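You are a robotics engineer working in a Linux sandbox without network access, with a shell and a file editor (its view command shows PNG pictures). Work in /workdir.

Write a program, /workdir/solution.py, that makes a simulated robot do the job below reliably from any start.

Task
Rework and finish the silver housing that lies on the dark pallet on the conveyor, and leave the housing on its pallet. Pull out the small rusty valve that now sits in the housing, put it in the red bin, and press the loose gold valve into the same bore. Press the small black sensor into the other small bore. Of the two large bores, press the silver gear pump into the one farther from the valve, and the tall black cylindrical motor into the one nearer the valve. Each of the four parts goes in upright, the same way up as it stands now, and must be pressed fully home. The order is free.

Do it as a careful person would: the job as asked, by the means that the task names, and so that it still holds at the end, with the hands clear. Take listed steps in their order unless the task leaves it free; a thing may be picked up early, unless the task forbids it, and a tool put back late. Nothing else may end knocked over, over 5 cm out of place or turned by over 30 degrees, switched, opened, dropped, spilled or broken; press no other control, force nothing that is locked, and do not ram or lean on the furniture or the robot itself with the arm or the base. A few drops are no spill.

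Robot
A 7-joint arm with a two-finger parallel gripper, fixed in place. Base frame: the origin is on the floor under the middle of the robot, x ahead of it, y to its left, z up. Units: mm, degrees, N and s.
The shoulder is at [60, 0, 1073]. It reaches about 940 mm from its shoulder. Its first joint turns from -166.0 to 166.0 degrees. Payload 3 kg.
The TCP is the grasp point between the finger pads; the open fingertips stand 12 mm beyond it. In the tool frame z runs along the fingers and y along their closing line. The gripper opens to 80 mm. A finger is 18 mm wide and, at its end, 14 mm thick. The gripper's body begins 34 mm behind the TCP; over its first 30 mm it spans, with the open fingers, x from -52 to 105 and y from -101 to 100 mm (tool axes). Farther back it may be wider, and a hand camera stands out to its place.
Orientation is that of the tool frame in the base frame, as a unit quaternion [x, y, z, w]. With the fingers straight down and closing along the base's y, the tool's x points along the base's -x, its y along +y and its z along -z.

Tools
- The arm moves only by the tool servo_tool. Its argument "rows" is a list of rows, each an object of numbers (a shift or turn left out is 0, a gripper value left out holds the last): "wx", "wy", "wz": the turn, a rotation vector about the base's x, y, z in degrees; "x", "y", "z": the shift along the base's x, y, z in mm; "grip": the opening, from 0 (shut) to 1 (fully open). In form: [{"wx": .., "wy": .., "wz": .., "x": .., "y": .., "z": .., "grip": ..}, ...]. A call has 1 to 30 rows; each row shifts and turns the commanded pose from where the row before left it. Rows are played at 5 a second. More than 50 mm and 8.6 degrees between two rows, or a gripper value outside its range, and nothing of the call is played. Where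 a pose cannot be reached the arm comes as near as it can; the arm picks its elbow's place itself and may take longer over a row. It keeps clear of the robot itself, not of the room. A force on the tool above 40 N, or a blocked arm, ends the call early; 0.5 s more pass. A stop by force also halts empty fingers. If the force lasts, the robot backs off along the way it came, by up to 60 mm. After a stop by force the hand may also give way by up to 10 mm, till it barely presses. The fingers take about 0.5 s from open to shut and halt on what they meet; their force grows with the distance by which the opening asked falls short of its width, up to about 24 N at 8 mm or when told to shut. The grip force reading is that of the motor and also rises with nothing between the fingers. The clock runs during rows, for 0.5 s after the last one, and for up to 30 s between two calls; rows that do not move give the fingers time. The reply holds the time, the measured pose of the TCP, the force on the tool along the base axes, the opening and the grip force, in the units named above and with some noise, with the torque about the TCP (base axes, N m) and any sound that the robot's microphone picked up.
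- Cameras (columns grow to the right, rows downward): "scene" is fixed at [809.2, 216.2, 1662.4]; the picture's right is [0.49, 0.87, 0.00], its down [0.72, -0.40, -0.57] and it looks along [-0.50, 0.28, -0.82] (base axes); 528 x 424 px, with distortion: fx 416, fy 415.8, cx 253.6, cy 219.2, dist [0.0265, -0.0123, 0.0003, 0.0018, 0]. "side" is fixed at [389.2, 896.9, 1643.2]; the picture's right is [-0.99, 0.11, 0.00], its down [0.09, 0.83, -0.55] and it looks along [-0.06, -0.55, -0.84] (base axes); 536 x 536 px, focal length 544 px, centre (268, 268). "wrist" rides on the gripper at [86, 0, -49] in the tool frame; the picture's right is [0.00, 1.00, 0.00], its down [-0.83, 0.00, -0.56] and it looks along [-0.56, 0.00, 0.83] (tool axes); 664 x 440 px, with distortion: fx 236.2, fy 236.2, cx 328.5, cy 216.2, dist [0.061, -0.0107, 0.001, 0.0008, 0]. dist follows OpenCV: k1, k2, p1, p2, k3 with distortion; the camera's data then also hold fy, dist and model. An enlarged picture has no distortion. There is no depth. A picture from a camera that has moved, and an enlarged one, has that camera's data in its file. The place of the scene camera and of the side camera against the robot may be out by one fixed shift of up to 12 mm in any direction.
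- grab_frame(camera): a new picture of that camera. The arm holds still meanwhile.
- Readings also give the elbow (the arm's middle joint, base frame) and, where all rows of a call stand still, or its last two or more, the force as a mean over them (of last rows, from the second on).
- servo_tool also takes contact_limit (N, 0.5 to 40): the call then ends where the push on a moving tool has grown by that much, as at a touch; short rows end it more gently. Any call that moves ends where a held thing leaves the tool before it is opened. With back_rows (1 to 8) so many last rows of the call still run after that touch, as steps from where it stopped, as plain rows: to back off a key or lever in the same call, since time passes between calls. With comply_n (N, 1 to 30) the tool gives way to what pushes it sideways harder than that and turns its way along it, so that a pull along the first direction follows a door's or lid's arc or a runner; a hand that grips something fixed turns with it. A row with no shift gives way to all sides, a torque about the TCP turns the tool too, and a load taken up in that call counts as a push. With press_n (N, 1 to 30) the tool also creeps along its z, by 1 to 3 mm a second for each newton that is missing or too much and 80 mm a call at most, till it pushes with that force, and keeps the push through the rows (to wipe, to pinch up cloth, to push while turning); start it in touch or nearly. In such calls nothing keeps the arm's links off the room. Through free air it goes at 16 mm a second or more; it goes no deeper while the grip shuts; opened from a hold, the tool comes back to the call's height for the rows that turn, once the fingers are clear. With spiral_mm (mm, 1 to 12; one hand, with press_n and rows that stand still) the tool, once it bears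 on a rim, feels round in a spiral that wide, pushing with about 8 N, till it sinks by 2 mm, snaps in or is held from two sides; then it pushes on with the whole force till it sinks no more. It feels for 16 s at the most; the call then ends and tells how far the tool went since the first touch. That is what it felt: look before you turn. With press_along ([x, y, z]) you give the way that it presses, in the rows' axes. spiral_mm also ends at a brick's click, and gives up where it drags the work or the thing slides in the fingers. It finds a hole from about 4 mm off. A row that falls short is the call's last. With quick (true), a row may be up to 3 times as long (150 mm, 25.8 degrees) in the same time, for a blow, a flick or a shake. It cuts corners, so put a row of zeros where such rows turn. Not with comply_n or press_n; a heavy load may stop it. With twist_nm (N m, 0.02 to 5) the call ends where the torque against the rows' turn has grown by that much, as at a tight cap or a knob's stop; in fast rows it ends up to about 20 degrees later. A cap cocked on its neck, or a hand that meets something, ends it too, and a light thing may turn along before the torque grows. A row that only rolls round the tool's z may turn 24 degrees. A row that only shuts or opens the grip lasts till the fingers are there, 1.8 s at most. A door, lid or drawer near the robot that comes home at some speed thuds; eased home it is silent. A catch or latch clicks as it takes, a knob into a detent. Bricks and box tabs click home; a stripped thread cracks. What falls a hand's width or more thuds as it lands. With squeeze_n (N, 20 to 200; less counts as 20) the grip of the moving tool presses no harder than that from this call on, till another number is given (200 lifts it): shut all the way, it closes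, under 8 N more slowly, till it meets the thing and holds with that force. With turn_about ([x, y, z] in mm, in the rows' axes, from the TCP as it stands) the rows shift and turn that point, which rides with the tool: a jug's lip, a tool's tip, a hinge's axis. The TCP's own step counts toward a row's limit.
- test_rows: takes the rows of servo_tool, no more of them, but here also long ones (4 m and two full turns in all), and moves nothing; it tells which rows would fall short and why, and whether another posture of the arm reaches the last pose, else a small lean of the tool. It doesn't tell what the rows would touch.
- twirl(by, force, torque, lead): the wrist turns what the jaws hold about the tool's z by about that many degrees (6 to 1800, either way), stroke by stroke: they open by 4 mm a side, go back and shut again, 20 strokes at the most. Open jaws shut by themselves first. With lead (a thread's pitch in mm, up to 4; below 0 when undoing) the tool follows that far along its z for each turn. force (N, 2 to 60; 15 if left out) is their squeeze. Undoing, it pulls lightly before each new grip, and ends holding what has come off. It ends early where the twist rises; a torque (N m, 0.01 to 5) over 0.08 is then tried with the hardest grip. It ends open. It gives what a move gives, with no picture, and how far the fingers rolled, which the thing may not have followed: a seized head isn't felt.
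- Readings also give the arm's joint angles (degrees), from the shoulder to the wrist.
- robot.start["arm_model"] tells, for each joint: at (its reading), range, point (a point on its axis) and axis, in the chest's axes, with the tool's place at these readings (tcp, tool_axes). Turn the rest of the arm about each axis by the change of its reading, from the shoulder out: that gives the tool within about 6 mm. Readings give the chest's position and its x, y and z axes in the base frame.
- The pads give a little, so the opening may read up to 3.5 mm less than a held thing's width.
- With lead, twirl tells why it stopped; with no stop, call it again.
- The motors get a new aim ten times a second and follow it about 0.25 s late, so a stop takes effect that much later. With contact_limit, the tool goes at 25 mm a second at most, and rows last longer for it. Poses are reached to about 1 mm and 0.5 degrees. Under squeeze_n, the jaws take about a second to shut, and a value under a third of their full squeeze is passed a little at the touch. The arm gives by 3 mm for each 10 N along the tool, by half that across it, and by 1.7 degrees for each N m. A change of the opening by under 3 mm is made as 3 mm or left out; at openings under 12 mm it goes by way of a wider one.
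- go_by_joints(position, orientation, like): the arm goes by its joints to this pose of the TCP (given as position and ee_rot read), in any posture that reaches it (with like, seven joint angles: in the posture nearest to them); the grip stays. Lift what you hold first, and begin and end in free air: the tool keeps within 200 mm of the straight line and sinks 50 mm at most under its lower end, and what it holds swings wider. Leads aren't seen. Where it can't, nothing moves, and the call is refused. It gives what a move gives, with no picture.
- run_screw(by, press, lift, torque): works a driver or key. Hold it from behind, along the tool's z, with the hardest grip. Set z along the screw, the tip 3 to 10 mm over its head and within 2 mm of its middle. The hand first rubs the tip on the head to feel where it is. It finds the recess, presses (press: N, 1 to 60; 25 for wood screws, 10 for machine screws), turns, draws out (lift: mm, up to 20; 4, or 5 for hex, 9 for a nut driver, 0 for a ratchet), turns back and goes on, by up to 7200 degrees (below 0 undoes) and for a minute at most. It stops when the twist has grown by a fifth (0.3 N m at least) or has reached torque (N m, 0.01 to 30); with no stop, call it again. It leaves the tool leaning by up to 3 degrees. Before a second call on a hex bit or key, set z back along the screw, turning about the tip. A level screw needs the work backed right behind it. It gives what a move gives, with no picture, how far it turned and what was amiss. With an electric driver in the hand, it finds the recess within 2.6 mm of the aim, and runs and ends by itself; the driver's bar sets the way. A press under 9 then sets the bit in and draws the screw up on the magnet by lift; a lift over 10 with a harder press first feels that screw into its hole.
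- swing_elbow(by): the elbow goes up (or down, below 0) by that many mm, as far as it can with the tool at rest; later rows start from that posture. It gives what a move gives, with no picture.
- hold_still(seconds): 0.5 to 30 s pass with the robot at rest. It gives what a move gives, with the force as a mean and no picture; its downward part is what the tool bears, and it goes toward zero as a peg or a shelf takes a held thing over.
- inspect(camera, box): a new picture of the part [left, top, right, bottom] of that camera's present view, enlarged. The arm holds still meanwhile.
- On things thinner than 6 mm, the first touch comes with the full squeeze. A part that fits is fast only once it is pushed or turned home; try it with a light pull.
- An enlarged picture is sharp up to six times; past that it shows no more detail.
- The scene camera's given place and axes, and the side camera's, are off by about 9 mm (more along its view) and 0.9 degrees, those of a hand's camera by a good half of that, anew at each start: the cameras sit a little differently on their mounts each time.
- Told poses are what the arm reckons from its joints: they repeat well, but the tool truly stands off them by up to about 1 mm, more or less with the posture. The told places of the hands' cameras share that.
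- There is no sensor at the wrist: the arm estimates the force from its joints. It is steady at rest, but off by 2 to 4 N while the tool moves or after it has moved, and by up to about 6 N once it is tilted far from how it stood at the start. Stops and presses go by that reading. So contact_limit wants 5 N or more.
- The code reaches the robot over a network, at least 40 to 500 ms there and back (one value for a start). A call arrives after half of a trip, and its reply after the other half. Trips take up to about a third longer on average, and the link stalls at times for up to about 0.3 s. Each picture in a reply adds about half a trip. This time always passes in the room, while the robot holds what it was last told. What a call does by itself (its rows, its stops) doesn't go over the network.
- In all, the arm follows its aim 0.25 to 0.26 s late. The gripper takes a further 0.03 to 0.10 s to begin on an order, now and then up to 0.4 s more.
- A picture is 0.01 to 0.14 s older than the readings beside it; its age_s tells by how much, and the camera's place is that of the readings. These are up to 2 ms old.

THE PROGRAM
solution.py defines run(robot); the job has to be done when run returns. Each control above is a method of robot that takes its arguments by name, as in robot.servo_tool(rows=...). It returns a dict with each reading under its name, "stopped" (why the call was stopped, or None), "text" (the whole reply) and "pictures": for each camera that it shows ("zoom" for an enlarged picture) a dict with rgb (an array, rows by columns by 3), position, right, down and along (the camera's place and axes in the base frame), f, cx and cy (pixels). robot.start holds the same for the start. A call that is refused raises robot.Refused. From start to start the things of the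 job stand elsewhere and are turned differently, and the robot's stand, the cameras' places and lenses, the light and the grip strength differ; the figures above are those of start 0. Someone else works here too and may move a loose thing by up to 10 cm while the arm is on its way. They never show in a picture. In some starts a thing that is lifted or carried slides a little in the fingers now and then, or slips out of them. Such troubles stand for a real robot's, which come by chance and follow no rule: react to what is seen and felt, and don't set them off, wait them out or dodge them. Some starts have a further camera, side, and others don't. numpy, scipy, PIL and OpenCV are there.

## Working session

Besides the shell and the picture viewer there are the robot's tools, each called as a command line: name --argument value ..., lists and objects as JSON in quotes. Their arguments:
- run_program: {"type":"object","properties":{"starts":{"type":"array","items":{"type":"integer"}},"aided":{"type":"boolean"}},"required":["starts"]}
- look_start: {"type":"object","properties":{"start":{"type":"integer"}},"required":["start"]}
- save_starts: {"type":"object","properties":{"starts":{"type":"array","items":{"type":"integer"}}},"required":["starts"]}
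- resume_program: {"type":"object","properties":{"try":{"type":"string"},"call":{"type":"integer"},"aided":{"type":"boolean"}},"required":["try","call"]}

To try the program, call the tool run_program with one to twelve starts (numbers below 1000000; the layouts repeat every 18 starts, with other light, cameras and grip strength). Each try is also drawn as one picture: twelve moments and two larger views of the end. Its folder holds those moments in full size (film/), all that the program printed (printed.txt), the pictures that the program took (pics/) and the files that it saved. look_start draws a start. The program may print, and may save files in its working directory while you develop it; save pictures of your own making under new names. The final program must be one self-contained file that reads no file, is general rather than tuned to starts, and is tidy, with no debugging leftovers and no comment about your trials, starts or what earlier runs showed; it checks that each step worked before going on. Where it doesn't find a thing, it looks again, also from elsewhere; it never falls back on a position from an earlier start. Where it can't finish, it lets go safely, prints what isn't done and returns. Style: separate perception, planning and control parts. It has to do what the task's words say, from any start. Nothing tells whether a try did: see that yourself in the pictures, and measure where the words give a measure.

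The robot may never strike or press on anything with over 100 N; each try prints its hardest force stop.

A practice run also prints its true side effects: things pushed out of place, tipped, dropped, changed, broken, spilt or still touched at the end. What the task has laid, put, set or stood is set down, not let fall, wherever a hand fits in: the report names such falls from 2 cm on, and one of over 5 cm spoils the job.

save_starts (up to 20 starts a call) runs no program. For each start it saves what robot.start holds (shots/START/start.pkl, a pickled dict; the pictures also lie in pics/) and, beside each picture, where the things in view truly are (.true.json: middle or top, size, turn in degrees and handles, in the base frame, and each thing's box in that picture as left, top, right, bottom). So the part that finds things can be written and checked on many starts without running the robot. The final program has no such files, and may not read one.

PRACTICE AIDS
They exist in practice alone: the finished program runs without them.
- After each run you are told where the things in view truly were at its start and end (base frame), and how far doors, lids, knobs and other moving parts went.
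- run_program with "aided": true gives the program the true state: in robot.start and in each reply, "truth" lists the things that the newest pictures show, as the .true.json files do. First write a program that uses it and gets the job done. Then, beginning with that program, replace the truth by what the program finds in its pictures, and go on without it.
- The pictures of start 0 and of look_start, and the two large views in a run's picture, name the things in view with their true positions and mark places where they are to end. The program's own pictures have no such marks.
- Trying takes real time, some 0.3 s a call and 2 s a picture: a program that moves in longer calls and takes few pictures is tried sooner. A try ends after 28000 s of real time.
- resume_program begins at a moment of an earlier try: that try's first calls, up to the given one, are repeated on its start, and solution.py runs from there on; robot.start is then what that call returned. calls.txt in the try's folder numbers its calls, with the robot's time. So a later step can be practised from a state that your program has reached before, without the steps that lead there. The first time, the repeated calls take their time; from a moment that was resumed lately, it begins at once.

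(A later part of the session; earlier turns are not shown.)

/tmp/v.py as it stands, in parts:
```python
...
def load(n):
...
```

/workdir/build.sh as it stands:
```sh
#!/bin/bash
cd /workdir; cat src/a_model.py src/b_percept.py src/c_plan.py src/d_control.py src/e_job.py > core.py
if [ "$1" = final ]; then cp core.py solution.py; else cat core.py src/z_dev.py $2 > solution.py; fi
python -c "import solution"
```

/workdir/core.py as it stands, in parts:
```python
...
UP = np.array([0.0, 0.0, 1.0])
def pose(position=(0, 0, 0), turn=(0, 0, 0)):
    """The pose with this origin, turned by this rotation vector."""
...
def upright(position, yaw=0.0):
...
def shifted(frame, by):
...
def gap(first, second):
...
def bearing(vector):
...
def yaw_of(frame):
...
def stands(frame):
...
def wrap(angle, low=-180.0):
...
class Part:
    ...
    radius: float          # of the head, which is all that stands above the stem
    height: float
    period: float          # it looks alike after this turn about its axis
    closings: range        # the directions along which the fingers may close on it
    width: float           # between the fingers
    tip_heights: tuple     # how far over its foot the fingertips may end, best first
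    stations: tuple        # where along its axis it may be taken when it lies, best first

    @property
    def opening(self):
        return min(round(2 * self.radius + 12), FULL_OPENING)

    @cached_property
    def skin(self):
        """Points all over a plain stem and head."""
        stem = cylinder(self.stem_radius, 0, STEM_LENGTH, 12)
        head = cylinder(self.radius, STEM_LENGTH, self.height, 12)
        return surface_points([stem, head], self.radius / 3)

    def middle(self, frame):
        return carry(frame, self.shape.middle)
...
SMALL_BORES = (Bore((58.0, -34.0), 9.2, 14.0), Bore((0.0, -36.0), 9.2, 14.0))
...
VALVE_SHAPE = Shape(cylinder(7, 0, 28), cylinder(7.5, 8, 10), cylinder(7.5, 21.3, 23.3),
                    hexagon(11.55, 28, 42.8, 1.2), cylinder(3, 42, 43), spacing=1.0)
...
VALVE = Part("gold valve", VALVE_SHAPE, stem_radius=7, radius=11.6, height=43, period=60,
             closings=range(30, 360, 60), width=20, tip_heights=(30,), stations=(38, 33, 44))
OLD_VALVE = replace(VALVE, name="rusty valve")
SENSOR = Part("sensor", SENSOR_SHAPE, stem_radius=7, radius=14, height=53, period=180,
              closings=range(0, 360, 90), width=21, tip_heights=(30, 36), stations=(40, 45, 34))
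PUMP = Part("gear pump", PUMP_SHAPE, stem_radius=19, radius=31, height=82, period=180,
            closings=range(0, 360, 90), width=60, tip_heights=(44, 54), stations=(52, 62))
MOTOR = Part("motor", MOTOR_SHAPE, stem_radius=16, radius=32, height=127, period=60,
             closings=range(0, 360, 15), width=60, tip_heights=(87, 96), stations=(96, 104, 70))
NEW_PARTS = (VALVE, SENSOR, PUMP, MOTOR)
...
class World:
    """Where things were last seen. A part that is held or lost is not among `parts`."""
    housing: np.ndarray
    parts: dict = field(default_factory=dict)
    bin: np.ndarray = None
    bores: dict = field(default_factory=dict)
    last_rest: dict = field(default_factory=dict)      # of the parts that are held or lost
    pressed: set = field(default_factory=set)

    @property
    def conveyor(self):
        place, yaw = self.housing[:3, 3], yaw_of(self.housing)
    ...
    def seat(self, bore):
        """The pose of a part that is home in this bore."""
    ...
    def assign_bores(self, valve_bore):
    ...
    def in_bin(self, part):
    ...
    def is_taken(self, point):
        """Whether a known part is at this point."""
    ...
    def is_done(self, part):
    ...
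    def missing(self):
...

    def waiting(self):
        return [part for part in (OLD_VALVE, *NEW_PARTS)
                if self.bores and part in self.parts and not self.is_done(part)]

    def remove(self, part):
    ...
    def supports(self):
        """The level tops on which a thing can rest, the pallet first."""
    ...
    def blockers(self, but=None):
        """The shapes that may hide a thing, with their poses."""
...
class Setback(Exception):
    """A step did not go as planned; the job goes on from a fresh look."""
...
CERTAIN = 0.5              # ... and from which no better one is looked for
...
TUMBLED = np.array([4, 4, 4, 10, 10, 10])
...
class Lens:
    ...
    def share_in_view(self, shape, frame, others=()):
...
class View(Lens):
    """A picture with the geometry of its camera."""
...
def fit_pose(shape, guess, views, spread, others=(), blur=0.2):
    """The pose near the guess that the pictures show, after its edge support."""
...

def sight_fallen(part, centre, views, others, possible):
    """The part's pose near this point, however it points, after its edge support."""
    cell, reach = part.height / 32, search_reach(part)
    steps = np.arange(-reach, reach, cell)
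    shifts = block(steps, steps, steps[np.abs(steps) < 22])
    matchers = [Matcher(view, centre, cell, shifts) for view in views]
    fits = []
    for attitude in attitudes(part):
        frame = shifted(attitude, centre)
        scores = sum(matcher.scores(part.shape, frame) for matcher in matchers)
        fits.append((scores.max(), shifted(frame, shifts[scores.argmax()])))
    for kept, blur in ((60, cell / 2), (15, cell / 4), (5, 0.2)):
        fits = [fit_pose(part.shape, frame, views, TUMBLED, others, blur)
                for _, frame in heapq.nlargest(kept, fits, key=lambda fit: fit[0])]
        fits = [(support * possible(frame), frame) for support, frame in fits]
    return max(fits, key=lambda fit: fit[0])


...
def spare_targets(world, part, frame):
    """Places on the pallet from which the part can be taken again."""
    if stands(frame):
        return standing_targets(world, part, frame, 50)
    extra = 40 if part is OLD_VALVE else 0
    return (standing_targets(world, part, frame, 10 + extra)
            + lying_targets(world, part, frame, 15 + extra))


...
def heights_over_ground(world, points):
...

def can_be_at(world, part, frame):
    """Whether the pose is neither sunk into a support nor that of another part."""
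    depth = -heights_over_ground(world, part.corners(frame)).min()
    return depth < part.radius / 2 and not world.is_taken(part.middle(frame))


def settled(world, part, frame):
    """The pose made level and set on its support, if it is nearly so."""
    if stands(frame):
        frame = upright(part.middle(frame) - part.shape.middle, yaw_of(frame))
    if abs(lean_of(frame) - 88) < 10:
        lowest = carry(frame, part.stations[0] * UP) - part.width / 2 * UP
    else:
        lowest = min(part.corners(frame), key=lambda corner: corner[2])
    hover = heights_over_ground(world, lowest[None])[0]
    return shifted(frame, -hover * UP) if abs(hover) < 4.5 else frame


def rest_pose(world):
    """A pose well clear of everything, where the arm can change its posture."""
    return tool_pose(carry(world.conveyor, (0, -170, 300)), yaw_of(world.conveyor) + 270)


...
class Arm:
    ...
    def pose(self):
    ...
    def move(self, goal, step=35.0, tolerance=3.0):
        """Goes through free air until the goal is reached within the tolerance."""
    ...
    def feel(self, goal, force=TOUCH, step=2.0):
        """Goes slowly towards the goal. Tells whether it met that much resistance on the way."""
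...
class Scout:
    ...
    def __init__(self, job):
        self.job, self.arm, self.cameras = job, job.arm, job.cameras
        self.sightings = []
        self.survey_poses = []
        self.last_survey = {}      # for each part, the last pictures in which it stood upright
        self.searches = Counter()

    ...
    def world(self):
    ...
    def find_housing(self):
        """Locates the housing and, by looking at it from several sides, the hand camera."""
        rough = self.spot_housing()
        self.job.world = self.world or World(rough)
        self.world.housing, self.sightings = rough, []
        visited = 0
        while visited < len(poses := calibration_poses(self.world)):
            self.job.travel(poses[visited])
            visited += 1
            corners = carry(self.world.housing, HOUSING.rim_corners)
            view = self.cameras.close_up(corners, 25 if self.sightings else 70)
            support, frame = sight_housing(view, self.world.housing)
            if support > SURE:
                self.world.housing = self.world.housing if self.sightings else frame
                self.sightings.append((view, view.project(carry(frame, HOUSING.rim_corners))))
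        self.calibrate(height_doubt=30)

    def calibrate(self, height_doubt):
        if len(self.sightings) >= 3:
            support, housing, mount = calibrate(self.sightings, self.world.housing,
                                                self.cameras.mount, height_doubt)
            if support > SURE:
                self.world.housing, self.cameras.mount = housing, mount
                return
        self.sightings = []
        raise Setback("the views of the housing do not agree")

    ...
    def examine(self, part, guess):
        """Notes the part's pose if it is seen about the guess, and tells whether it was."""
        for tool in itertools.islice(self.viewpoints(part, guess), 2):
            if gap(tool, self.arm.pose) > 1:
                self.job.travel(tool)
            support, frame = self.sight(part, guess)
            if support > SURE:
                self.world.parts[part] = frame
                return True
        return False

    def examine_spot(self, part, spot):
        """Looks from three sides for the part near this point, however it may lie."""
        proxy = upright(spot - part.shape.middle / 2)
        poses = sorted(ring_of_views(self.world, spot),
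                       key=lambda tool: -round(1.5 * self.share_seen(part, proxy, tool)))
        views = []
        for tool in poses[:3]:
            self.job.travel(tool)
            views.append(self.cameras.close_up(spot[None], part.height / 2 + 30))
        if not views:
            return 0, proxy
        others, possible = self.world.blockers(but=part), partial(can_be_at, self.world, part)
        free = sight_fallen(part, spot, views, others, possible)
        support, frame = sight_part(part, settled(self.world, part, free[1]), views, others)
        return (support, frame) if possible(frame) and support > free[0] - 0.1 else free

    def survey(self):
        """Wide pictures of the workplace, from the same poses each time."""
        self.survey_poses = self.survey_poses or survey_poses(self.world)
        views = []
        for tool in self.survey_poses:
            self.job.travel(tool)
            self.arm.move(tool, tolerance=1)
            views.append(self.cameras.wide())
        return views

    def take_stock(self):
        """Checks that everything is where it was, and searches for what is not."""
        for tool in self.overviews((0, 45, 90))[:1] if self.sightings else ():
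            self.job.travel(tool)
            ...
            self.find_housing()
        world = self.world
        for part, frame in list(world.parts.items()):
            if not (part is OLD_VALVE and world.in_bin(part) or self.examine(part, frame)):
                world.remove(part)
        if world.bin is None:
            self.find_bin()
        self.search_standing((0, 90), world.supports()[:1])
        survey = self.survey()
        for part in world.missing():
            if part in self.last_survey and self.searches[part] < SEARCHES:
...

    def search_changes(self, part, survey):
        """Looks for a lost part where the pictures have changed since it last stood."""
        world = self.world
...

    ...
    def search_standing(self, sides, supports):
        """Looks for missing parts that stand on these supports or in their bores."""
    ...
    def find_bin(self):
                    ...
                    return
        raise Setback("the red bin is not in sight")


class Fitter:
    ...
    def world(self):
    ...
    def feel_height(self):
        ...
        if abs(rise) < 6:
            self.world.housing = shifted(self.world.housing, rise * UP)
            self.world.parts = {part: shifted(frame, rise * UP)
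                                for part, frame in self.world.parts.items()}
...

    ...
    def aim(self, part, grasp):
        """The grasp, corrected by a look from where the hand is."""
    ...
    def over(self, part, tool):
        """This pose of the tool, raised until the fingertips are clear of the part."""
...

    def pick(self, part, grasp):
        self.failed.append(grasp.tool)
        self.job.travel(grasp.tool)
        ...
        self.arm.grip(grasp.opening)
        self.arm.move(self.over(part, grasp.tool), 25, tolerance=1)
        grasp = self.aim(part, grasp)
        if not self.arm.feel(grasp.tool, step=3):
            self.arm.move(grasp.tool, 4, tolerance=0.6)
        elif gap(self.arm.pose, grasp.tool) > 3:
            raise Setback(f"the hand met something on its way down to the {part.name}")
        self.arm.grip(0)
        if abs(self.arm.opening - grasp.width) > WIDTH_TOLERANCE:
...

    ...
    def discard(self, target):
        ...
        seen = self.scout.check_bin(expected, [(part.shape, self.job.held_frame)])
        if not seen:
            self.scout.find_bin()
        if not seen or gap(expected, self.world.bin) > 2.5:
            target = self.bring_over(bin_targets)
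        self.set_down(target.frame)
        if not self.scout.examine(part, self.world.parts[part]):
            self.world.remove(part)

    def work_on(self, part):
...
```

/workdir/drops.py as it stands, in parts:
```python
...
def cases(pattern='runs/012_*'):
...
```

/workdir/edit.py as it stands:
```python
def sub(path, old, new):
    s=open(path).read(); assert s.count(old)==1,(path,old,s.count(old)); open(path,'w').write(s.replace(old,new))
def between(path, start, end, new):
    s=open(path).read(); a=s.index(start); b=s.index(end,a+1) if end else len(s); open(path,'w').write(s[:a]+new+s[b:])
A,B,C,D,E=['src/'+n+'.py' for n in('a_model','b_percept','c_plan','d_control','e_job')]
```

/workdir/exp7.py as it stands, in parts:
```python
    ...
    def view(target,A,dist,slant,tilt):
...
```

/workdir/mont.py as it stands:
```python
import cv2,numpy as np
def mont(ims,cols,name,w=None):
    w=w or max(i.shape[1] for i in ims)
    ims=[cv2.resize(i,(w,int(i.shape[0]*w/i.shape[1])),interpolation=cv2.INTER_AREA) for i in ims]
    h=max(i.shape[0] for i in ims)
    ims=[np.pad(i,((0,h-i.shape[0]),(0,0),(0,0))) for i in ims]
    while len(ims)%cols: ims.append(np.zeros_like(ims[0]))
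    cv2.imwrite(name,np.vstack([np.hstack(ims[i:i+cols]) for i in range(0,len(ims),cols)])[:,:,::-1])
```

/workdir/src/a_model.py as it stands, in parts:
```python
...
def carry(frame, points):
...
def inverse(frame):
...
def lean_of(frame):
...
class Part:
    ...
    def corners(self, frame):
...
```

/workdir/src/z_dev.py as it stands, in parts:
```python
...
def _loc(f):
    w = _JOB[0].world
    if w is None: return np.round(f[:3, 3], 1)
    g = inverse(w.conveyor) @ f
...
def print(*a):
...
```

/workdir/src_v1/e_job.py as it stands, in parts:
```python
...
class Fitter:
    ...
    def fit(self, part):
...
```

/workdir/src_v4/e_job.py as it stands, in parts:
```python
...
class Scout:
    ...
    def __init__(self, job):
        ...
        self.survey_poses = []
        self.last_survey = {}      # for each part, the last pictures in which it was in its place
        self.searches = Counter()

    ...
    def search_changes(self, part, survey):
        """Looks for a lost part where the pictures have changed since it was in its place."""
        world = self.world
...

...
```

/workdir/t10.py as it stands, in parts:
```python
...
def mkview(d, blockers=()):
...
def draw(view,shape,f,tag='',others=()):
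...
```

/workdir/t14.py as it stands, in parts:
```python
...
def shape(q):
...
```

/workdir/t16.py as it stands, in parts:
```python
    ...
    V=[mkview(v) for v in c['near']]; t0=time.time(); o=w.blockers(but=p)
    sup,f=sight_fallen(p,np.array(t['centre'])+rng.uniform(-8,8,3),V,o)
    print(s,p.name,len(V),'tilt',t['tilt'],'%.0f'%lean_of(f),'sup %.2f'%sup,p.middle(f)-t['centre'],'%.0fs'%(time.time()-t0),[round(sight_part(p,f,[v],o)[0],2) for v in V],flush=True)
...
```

```bash
cd /workdir; cat > /tmp/e3.py <<'E'
from edit import *
# model: the conveyor stays put while the housing is followed
sub(A, '''    housing: np.ndarray
    parts: dict''', '''    housing: np.ndarray = None
    conveyor: np.ndarray = None
    parts: dict''')
sub(A, '''    @property
    def conveyor(self):
        place, yaw = self.housing[:3, 3], yaw_of(self.housing)
        return upright(place, yaw + 90 * round(wrap(bearing(place) - 90 - yaw) / 90))
''', '''    def locate(self, housing):
        """Sets the housing's pose and, from that, the conveyor's."""
        place, yaw = housing[:3, 3], yaw_of(housing)
        self.housing = housing
        self.conveyor = upright(place, yaw + 90 * round(wrap(bearing(place) - 90 - yaw) / 90))
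''')
sub(A, '''    def waiting(self):
''', '''    def in_order(self):
        """Whether no part is missing or has fallen where it does not belong."""
        return not self.missing() and all(stands(frame) or self.is_done(part)
                                          for part, frame in self.parts.items())

    def waiting(self):
''')
# perception
between(B, 'def sight_fallen(', '    cell, reach = part.height / 32', '''def sight_fallen(part, centre, views, others, possible):
    """The part's pose near this point, however it points, after its edge support.

    A pose of which little would show counts for less, since a few edges may match by chance.
    """
    def refined(guess, blur):
        support, frame = fit_pose(part.shape, guess, views, TUMBLED, others, blur)
        share = np.mean([view.share_in_view(part.shape, frame, others) for view in views])
        return support * min(2 * share, 1) * possible(frame), frame

''')
sub(B, '''        fits = [fit_pose(part.shape, frame, views, TUMBLED, others, blur)
                for _, frame in heapq.nlargest(kept, fits, key=lambda fit: fit[0])]
        fits = [(support * possible(frame), frame) for support, frame in fits]
''', '''        fits = [refined(frame, blur)
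                for _, frame in heapq.nlargest(kept, fits, key=lambda fit: fit[0])]
''')
between(C, 'def settled(', 'def rest_pose(', '''def settled(world, part, frame):
    """The pose; if it is nearly upright, made so and set on its support."""
    foot = part.middle(frame) - part.shape.middle
    hover = heights_over_ground(world, foot[None])[0]
    foot = foot - hover * UP if abs(hover) < 4.5 else foot
    return upright(foot, yaw_of(frame)) if stands(frame) else frame


''')
# job
sub(E, '''        self.job.world = self.world or World(rough)
        self.world.housing, self.sightings = rough, []
''', '''        self.job.world, self.sightings = self.world or World(), []
        self.world.locate(rough)
''')
sub(E, '''                self.world.housing = self.world.housing if self.sightings else frame
''', '''                if not self.sightings:
                    self.world.locate(frame)
''')
sub(E, '''                self.world.housing, self.cameras.mount = housing, mount
''', '''                self.world.locate(housing)
                self.cameras.mount = mount
''')
sub(E, "            self.world.housing = shifted(self.world.housing, rise * UP)\n", "            self.world.locate(shifted(self.world.housing, rise * UP))\n")
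between(E, '        others, possible = self.world.blockers(but=part)', '    def survey(self):', '''        support, frame = sight_fallen(part, spot, views, self.world.blockers(but=part),
                                      partial(can_be_at, self.world, part))
        return support, settled(self.world, part, frame)

    def check_part(self, part):
        """Looks for the part at its place, from which it may have rolled if it does not stand."""
        known = self.world.parts[part]
        if self.examine(part, known):
            return
        self.world.remove(part)
        if not stands(known):
            support, frame = self.examine_spot(part, part.middle(known))
            if support > CERTAIN:
                self.world.parts[part] = frame

''')
sub(E, '''        for part, frame in list(world.parts.items()):
            if not (part is OLD_VALVE and world.in_bin(part) or self.examine(part, frame)):
                world.remove(part)
        if world.bin is None:
            self.find_bin()
        self.search_standing((0, 90), world.supports()[:1])
        survey = self.survey()
''', '''        for part in list(world.parts):
            if not (part is OLD_VALVE and world.in_bin(part)):
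                self.check_part(part)
        if not (world.in_order() or self.find_bin() or world.bin is not None):
            raise Setback("the red bin is not in sight")
        self.search_standing((0, 90), world.supports()[:1])
        survey, confirmed = self.survey(), set(world.parts)
''')
sub(E, "            if stands(frame):\n                self.last_survey", "            if part in confirmed or stands(frame):\n                self.last_survey")
sub(E, "the last pictures in which it stood upright", "the last pictures in which it was in its place")
sub(E, "have changed since it last stood.", "have changed since it was in its place.")
sub(E, '''                    return
        raise Setback("the red bin is not in sight")
''', '''                    return True
        return False
''')
sub(E, '''        if not seen:
            self.scout.find_bin()
''', '''        if not (seen or self.scout.find_bin()):
            raise Setback("the red bin is no longer in sight")
''')
sub(E, '''        if not self.scout.examine(part, self.world.parts[part]):
            self.world.remove(part)
''', '''        self.scout.check_part(part)
''')
sub(E, '''    def pick(self, part, grasp):
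''', '''    def feel_down(self, part, tool):
        if not self.arm.feel(tool, step=3):
            self.arm.move(tool, 4, tolerance=0.6)
        elif gap(self.arm.pose, tool) > 3:
            raise Setback(f"the hand met something on its way down to the {part.name}")

    def pick(self, part, grasp):
''')
sub(E, '''        self.arm.move(self.over(part, grasp.tool), 25, tolerance=1)
        grasp = self.aim(part, grasp)
        if not self.arm.feel(grasp.tool, step=3):
            self.arm.move(grasp.tool, 4, tolerance=0.6)
        elif gap(self.arm.pose, grasp.tool) > 3:
            raise Setback(f"the hand met something on its way down to the {part.name}")
''', '''        if stands(self.world.parts[part]):
            self.arm.move(self.over(part, grasp.tool), 25, tolerance=1)
        else:
            self.feel_down(part, self.over(part, grasp.tool))
        grasp = self.aim(part, grasp)
        self.feel_down(part, grasp.tool)
''')
sub('src/z_dev.py', "    if w is None: return np.round", "    if w is None or w.conveyor is None: return np.round")
E
PYTHONPATH=. python /tmp/e3.py && ./build.sh dev && python lint.py; awk 'length>100' core.py; cat drops.py | head -40
```

```text
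once: ['run']
outline unused {'eye'}
undefined: set()
import pickle, glob, numpy as np
from core import *
from t10 import mkview, draw, PARTS
NAMES={'rusty valve': 'rusty valve with a torn seal', 'gold valve': 'non-return valve', 'sensor': 'clutch sensor', 'gear pump': 'gear pump', 'motor': 'pump motor'}
def cases(pattern='runs/012_*'):
    for f in sorted(glob.glob(pattern+'/drops.pkl')):
        D=pickle.load(open(f,'rb'))
        for c in D['cases']:
            t=c['truth'].get(NAMES[c['part']])
            if not t: continue
            w=World(D['housing'],{PARTS[n]:fr for n,fr in c['known'].items()},D['bin']); w.assign_bores(SMALL_BORES[0])
            yield f.split('/')[1][9:],PARTS[c['part']],t,w,c,D
```

```bash
cd /workdir; sed -i "s/w=World(D\['housing'\],{PARTS\[n\]:fr for n,fr in c\['known'\].items()},D\['bin'\]); /w=World(parts={PARTS[n]:fr for n,fr in c['known'].items()},bin=D['bin']); w.locate(D['housing']); /" drops.py
sed -i 's/rng.uniform(-8,8,3),V,o)/rng.uniform(-8,8,3),V,o,partial(can_be_at,w,p))/; s/^pickle.dump.*//' t16.py
(OMP_NUM_THREADS=1 timeout 560 python t16.py 0 > /tmp/f0.txt 2>&1 &) ; OMP_NUM_THREADS=1 timeout 560 python t16.py 1 > /tmp/f1.txt 2>&1; sleep 15; cat /tmp/f0.txt /tmp/f1.txt
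```

```text
20 rusty valve 3 tilt 84 81 sup 0.51 [-0.3  1.7 -1.4] 12s [np.float64(0.58), np.float64(0.55), np.float64(0.42)]
20 gold valve 3 tilt 84 83 sup 0.59 [-0.2  1.6 -1.1] 11s [np.float64(0.58), np.float64(0.69), np.float64(0.55)]
20 gear pump 1 tilt 62 61 sup 0.75 [0.  0.8 0.2] 9s [np.float64(0.75)]
23 gold valve 3 tilt 82 81 sup 0.64 [ 0.4  0.2 -0.5] 11s [np.float64(0.55), np.float64(0.66), np.float64(0.74)]
24 rusty valve 3 tilt 84 84 sup 0.57 [-0.3 -0.4 -0.6] 10s [np.float64(0.6), np.float64(0.37), np.float64(0.6)]
29 rusty valve 3 tilt 0 0 sup 0.71 [ 0.2 -0.8 -0.1] 10s [np.float64(0.7), np.float64(0.76), np.float64(0.74)]
29 sensor 3 tilt 90 90 sup 0.69 [-0.7 -1.2 -0.4] 15s [np.float64(0.65), np.float64(0.71), np.float64(0.71)]
29 gold valve 3 tilt 84 84 sup 0.61 [-0.2 -0.4 -0.4] 8s [np.float64(0.62), np.float64(0.62), np.float64(0.66)]
34 rusty valve 3 tilt 84 84 sup 0.55 [-0.6 -0.7  0.2] 12s [np.float64(0.66), np.float64(0.54), np.float64(0.64)]
20 sensor 3 tilt 90 90 sup 0.70 [-0.1  1.3 -0.8] 16s [np.float64(0.68), np.float64(0.74), np.float64(0.75)]
23 rusty valve 3 tilt 84 84 sup 0.54 [ 0.7  0.  -0.9] 12s [np.float64(0.45), np.float64(0.62), np.float64(0.63)]
23 motor 3 tilt 90 90 sup 0.68 [-0.3  1.1  1.1] 10s [np.float64(0.73), np.float64(0.5), np.float64(0.83)]
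27 rusty valve 3 tilt 0 64 sup 0.00 [-0.3 11.9  8.9] 10s [np.float64(0.18), np.float64(0.2), np.float64(0.23)]
30 rusty valve 3 tilt 84 84 sup 0.55 [-0.3 -1.5  0.4] 10s [np.float64(0.57), np.float64(0.61), np.float64(0.73)]
35 rusty valve 3 tilt 84 160 sup 0.00 [ -9.7 -11.    1.2] 10s [np.float64(0.09), np.float64(0.3), np.float64(0.0)]
35 gear pump 3 tilt 90 90 sup 0.71 [-1.1 -1.  -0.6] 32s [np.float64(0.71), np.float64(0.7), np.float64(0.72)]
35 gold valve 3 tilt 180 180 sup 0.75 [-0.8 -1.3 -0.3] 8s [np.float64(0.78), np.float64(0.78), np.float64(0.76)]
```

```bash
cd /workdir; cat > /tmp/t.py <<'E'
from drops import *
from mont import mont
import pickle
np.set_printoptions(suppress=True, precision=1)
old={i:(s,f) for k in (0,1) for i,s,f in pickle.load(open(f'fallen{k}.pkl','rb'))}
ims=[]
for i,(s,p,t,w,c,D) in enumerate(cases()):
    if p is OLD_VALVE and s in('27','35'):
        V=[mkview(v) for v in c['near']]; o=w.blockers(but=p); sup,f=old[i]
        print(s,t,carry(inverse(w.conveyor),t['centre']),'old %.2f'%sup,p.middle(f)-t['centre'],lean_of(f),can_be_at(w,p,f),heights_over_ground(w,p.corners(f)).min(),[v.share_in_view(p.shape,f,o) for v in V], carry(inverse(w.conveyor),w.bin[:3,3]))
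        ims+=[draw(v,p.shape,f) for v in V]
mont(ims,3,'view/m.png',440)
E
PYTHONPATH=. python /tmp/t.py
```

```text
Traceback (most recent call last):
  File "/tmp/t.py", line 1, in <module>
    from drops import *
  File "/workdir/drops.py", line 2, in <module>
    from core import *
  File "/workdir/core.py", line 13, in <module>
    import cv2
ModuleNotFoundError: No module named 'cv2'
```

View /workdir/view/m.png

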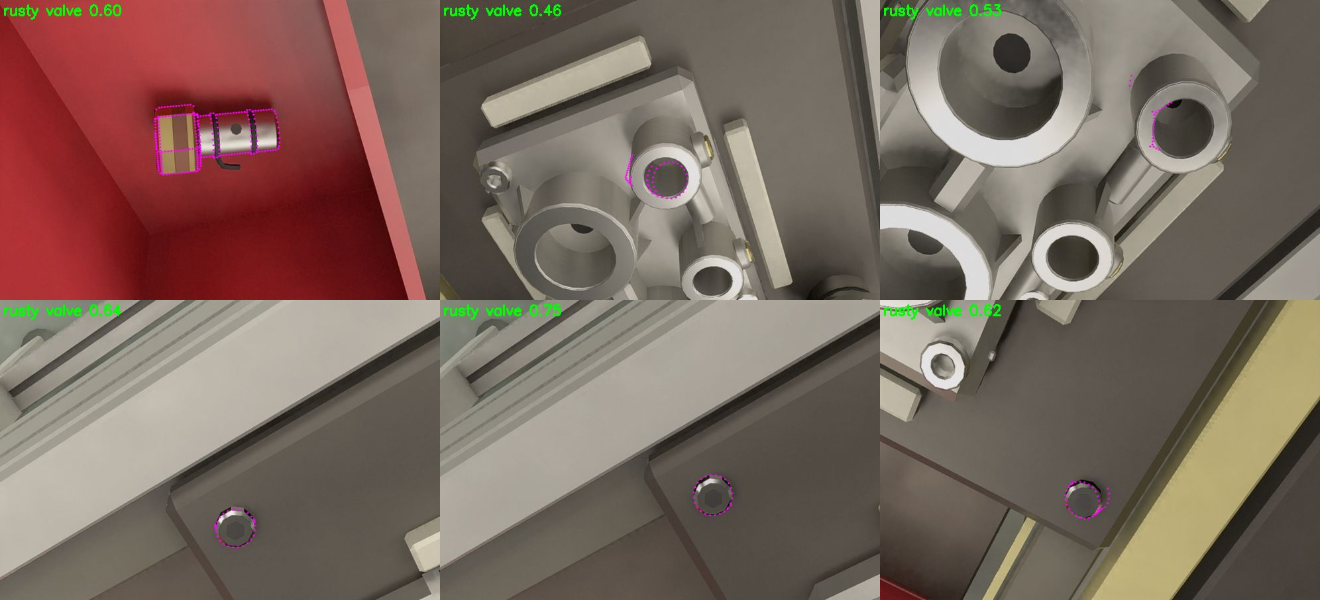

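```bash
cd /workdir; PYTHONPATH=.:$PYTHONPATH python /tmp/t.py
```

```text
27 {'name': 'rusty valve with a torn seal', 'centre': [360.0, 396.0, 831.0], 'size': [23.0, 20.0, 43.0], 'yaw': -47.0, 'tilt': 0, 'foot_top_z': [810.0, 853.0]} [123.5 -28.1 -45.3] old 0.72 [ 0.7 -0.1  0.8] 8.537736462515939e-07 False -66.01593 [0.6679389312977099, 0.8646616541353384, 0.34600760456273766] [337.3  21.3 -66. ]
35 {'name': 'rusty valve with a torn seal', 'centre': [478.0, 449.0, 819.0], 'size': [23.0, 20.0, 43.0], 'yaw': -45.0, 'tilt': 84, 'foot_top_z': [802.0, 836.0]} [119.9 -53.7 -57.2] old 0.53 [-0.3 -1.1 -1.3] 84.04745145165035 False -67.56995 [0.5113636363636364, 0.8174157303370787, 0.0] [258.9  10.8 -66. ]
```

View /workdir/view/m.png

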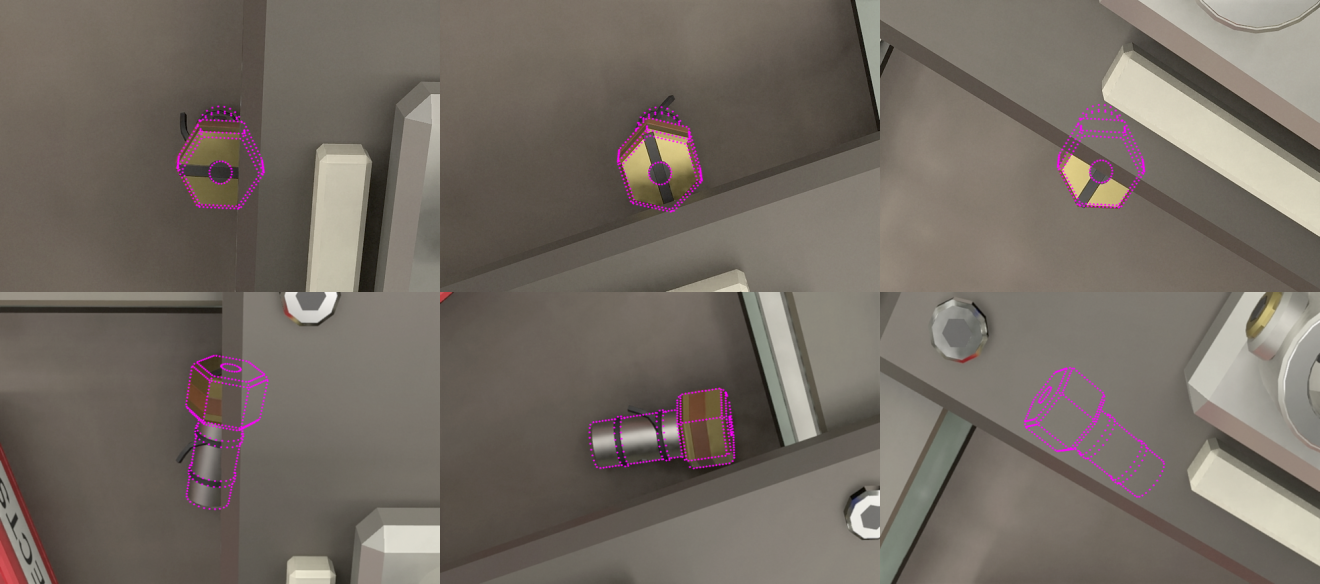

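```bash
cd /workdir; cat > /tmp/e4.py <<'E'
from edit import *
between(C, 'def can_be_at(', 'def settled(', '')
sub(B, "def sight_fallen(part, centre, views, others, possible):", "def sight_fallen(part, centre, views, others, is_taken):")
sub(B, "        return support * min(2 * share, 1) * possible(frame), frame\n", "        return 0 if is_taken(part.middle(frame)) else support * min(2 * share, 1), frame\n")
sub(E, "                                      partial(can_be_at, self.world, part))", "                                      self.world.is_taken)")
E
PYTHONPATH=. python /tmp/e4.py && ./build.sh dev && python lint.py
sed -i 's/partial(can_be_at,w,p)/w.is_taken/' t16.py
cat > t20.py <<'E'
import json,re,sys,time
from core import *
from PIL import Image
np.set_printoptions(suppress=True, precision=1)
def case(run,t_end,spot,parts):
    log=open(f'runs/{run}/log.txt').read().split('\n')
    m=[l for l in log if 'calibrate' in l][-1]; nums=[np.array(x.split(),float) for x in re.findall(r'\[([^\]]*)\]',m)]; yaw=float(re.search(r'\] (-[\d.]+) \[',m).group(1))
    w=World(); w.locate(upright(nums[0],yaw)); mount=pose(nums[1],nums[2]); w.assign_bores(SMALL_BORES[0])
    w.parts={p:(w.seat(w.bores[p]) if v is None else w.conveyor@upright((*v[:2],0),v[2])) for p,v in parts.items()}
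    calls=[l.split() for l in open(f'runs/{run}/calls.txt')]
    ids=[int(c[0]) for c in calls if len(c)>3 and c[3]=='inspect' and float(c[1])<t_end+1][-3:]
    V=[]
    for i in ids:
        j=json.load(open(f'runs/{run}/pics/{i:03d}_zoom.json')); j['rgb']=np.array(Image.open(f'runs/{run}/pics/{i:03d}_zoom.png').convert('RGB')); V.append(View(j,mount))
    o=w.blockers(but=OLD_VALVE)
    s,f=sight_fallen(OLD_VALVE,carry(w.conveyor,spot),V,o,w.is_taken)
    print(run,t_end,'%.2f'%s,carry(inverse(w.conveyor),f[:3,3]),round(lean_of(f)),[round(v.share_in_view(VALVE_SHAPE,f,o),2) for v in V],flush=True)
a={MOTOR:(-80,95,60),PUMP:(-80,-95,0),SENSOR:(-22,95,170),VALVE:(80,95,60)}; b={p:None for p in NEW_PARTS}
C=[('025_start201',179.8,(285,28,-50),a),('025_start201',215.8,(58,-34,45),a),('025_start201',239.6,(58,-34,40),a),('025_start201',482.6,(58,-34,40),a),('025_start201',610.8,(97,-105,5),a),
   ('025_start201',719.6,(97,-105,5),a),('025_start201',848.5,(58,-34,43),{**a,VALVE:None}),('025_start201',872.3,(100,104,5),{**a,VALVE:None}),('027_start14',1447.2,(18,-5,62),b),('027_start14',1706.9,(18,-5,58),b)]
for c in C[int(sys.argv[1])::2]: case(*c)
E
(OMP_NUM_THREADS=1 python t20.py 0 > /tmp/g0.txt 2>&1; OMP_NUM_THREADS=1 timeout 400 python t16.py 0 > /tmp/f0.txt 2>&1 ) & (OMP_NUM_THREADS=1 python t20.py 1 > /tmp/g1.txt 2>&1;  OMP_NUM_THREADS=1 timeout 400 python t16.py 1 > /tmp/f1.txt 2>&1); wait; cat /tmp/g0.txt /tmp/g1.txt; cut -c1-70 /tmp/f0.txt /tmp/f1.txt
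```

```text
once: ['run']
outline unused {'eye'}
undefined: set()
Traceback (most recent call last):
  File "/workdir/t20.py", line 21, in <module>
    for c in C[int(sys.argv[1])::2]: case(*c)
                                     ~~~~^^^^
  File "/workdir/t20.py", line 14, in case
    j=json.load(open(f'runs/{run}/pics/{i:03d}_zoom.json')); j['rgb']=np.array(Image.open(f'runs/{run}/pics/{i:03d}_zoom.png').convert('RGB')); V.append(View(j,mount))
                ~~~~^^^^^^^^^^^^^^^^^^^^^^^^^^^^^^^^^^^^^^
FileNotFoundError: [Errno 2] No such file or directory: 'runs/025_start201/pics/109_zoom.json'
Traceback (most recent call last):
  File "/workdir/t20.py", line 21, in <module>
    for c in C[int(sys.argv[1])::2]: case(*c)
                                     ~~~~^^^^
  File "/workdir/t20.py", line 14, in case
    j=json.load(open(f'runs/{run}/pics/{i:03d}_zoom.json')); j['rgb']=np.array(Image.open(f'runs/{run}/pics/{i:03d}_zoom.png').convert('RGB')); V.append(View(j,mount))
                ~~~~^^^^^^^^^^^^^^^^^^^^^^^^^^^^^^^^^^^^^^
FileNotFoundError: [Errno 2] No such file or directory: 'runs/025_start201/pics/122_zoom.json'
20 rusty valve 3 tilt 84 81 sup 0.51 [-0.3  1.7 -1.4] 14s [np.float64(
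20 gold valve 3 tilt 84 83 sup 0.59 [-0.2  1.6 -1.1] 12s [np.float64(0
20 gear pump 1 tilt 62 61 sup 0.75 [0.  0.8 0.2] 11s [np.float64(0.75)
23 gold valve 3 tilt 82 81 sup 0.64 [ 0.4  0.2 -0.5] 12s [np.float64(0
24 rusty valve 3 tilt 84 84 sup 0.57 [-0.3 -0.4 -0.6] 12s [np.float64(
29 rusty valve 3 tilt 0 0 sup 0.71 [ 0.2 -0.8 -0.1] 12s [np.float64(0.
29 sensor 3 tilt 90 90 sup 0.69 [-0.7 -1.2 -0.4] 15s [np.float64(0.65)
29 gold valve 3 tilt 84 84 sup 0.61 [-0.2 -0.4 -0.4] 8s [np.float64(0.
34 rusty valve 3 tilt 84 84 sup 0.55 [-0.6 -0.7  0.2] 12s [np.float64(
20 sensor 3 tilt 90 90 sup 0.70 [-0.1  1.3 -0.8] 19s [np.float64(0.68)
23 rusty valve 3 tilt 84 84 sup 0.54 [ 0.7  0.  -0.9] 14s [np.float64(
23 motor 3 tilt 90 90 sup 0.68 [-0.3  1.1  1.1] 12s [np.float64(0.73),
27 rusty valve 3 tilt 0 1 sup 0.72 [ 0.7 -0.1  0.8] 11s [np.float64(0.
30 rusty valve 3 tilt 84 84 sup 0.55 [-0.3 -1.5  0.4] 13s [np.float64(
35 rusty valve 3 tilt 84 84 sup 0.47 [-0.3 -1.1 -1.3] 11s [np.float64(
35 gear pump 3 tilt 90 90 sup 0.71 [-1.1 -1.  -0.6] 31s [np.float64(0.
35 gold valve 3 tilt 180 180 sup 0.75 [-0.8 -1.3 -0.3] 8s [np.float64(
```

```bash
cd /workdir; ls runs/025_start201/pics | grep png | sed -n '28,50p' | tr '\n' ' '; echo; grep "inspect\|grab" runs/025_start201/calls.txt | sed -n '26,48p' | tr '\n' ';'
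```

```text
053_wrist.png 055_wrist.png 058_wrist.png 070_zoom.png 073_zoom.png 080_zoom.png 091_zoom.png 092_zoom.png 093_zoom.png 094_zoom.png 096_zoom.png 097_wrist.png 099_wrist.png 100_zoom.png 103_zoom.png 105_zoom.png 107_zoom.png 110_zoom.png 112_zoom.png 113_zoom.png 116_zoom.png 118_wrist.png 121_wrist.png 
44 74.2 s grab_frame;46 76.9 s grab_frame;55 94.4 s inspect;58 97.5 s inspect;64 104.8 s inspect;73 116.7 s inspect;74 116.8 s inspect;75 117.2 s inspect;76 118.1 s inspect;77 118.8 s inspect;78 119.1 s grab_frame;80 123.6 s grab_frame;81 124.0 s inspect;83 128.7 s inspect;85 131.1 s inspect;87 134.0 s inspect;89 137.0 s inspect;91 143.7 s inspect;92 144.0 s inspect;94 150.7 s inspect;96 154.4 s grab_frame;99 158.5 s grab_frame;101 161.8 s grab_frame;
```

```bash
cd /workdir; python - <<'E'
s=open('t20.py').read()
s=s.replace("""    ids=[int(c[0]) for c in calls if len(c)>3 and c[3]=='inspect' and float(c[1])<t_end+1][-3:]
""","""    import glob
    zs=sorted(int(f.split('/')[-1].split('_')[0]) for f in glob.glob(f'runs/{run}/pics/*_zoom.png'))
    ts=[float(c[1]) for c in calls if len(c)>3 and c[3]=='inspect']; assert len(ts)==len(zs),(len(ts),len(zs))
    ids=[z for z,t in zip(zs,ts) if t<t_end+1][-3:]
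""")
open('t20.py','w').write(s)
E
(OMP_NUM_THREADS=1 python t20.py 0 > /tmp/g0.txt 2>&1) & (OMP_NUM_THREADS=1 python t20.py 1 > /tmp/g1.txt 2>&1); wait; cat /tmp/g0.txt /tmp/g1.txt
```

```text
025_start201 179.8 0.60 [271.6  18.2 -56.4] 83 [0.97, 0.81, 0.85]
025_start201 239.6 0.24 [ 61.2 -26.6  70.2] 153 [0.7, 0.66, 0.37]
025_start201 610.8 0.31 [108.2 -82.6   2.7] 108 [0.55, 0.69, 0.64]
025_start201 848.5 0.24 [ 23.9 -33.6  61.1] 94 [0.87, 0.89, 0.91]
027_start14 1447.2 0.23 [ 34.9 -39.   77.2] 88 [0.33, 0.51, 0.55]
025_start201 215.8 0.26 [ 43.4 -33.1  18.5] 29 [0.76, 0.74, 0.73]
025_start201 482.6 0.26 [ 67.6 -24.9  17.3] 26 [0.67, 0.66, 0.73]
025_start201 719.6 0.30 [108.2 -82.7   2.5] 106 [0.57, 0.7, 0.57]
025_start201 872.3 0.23 [ 82.4 118.8 -33.6] 30 [0.55, 0.59, 0.56]
027_start14 1706.9 0.20 [ 31.  -24.8  88.9] 177 [0.18, 1.0, 0.75]
```

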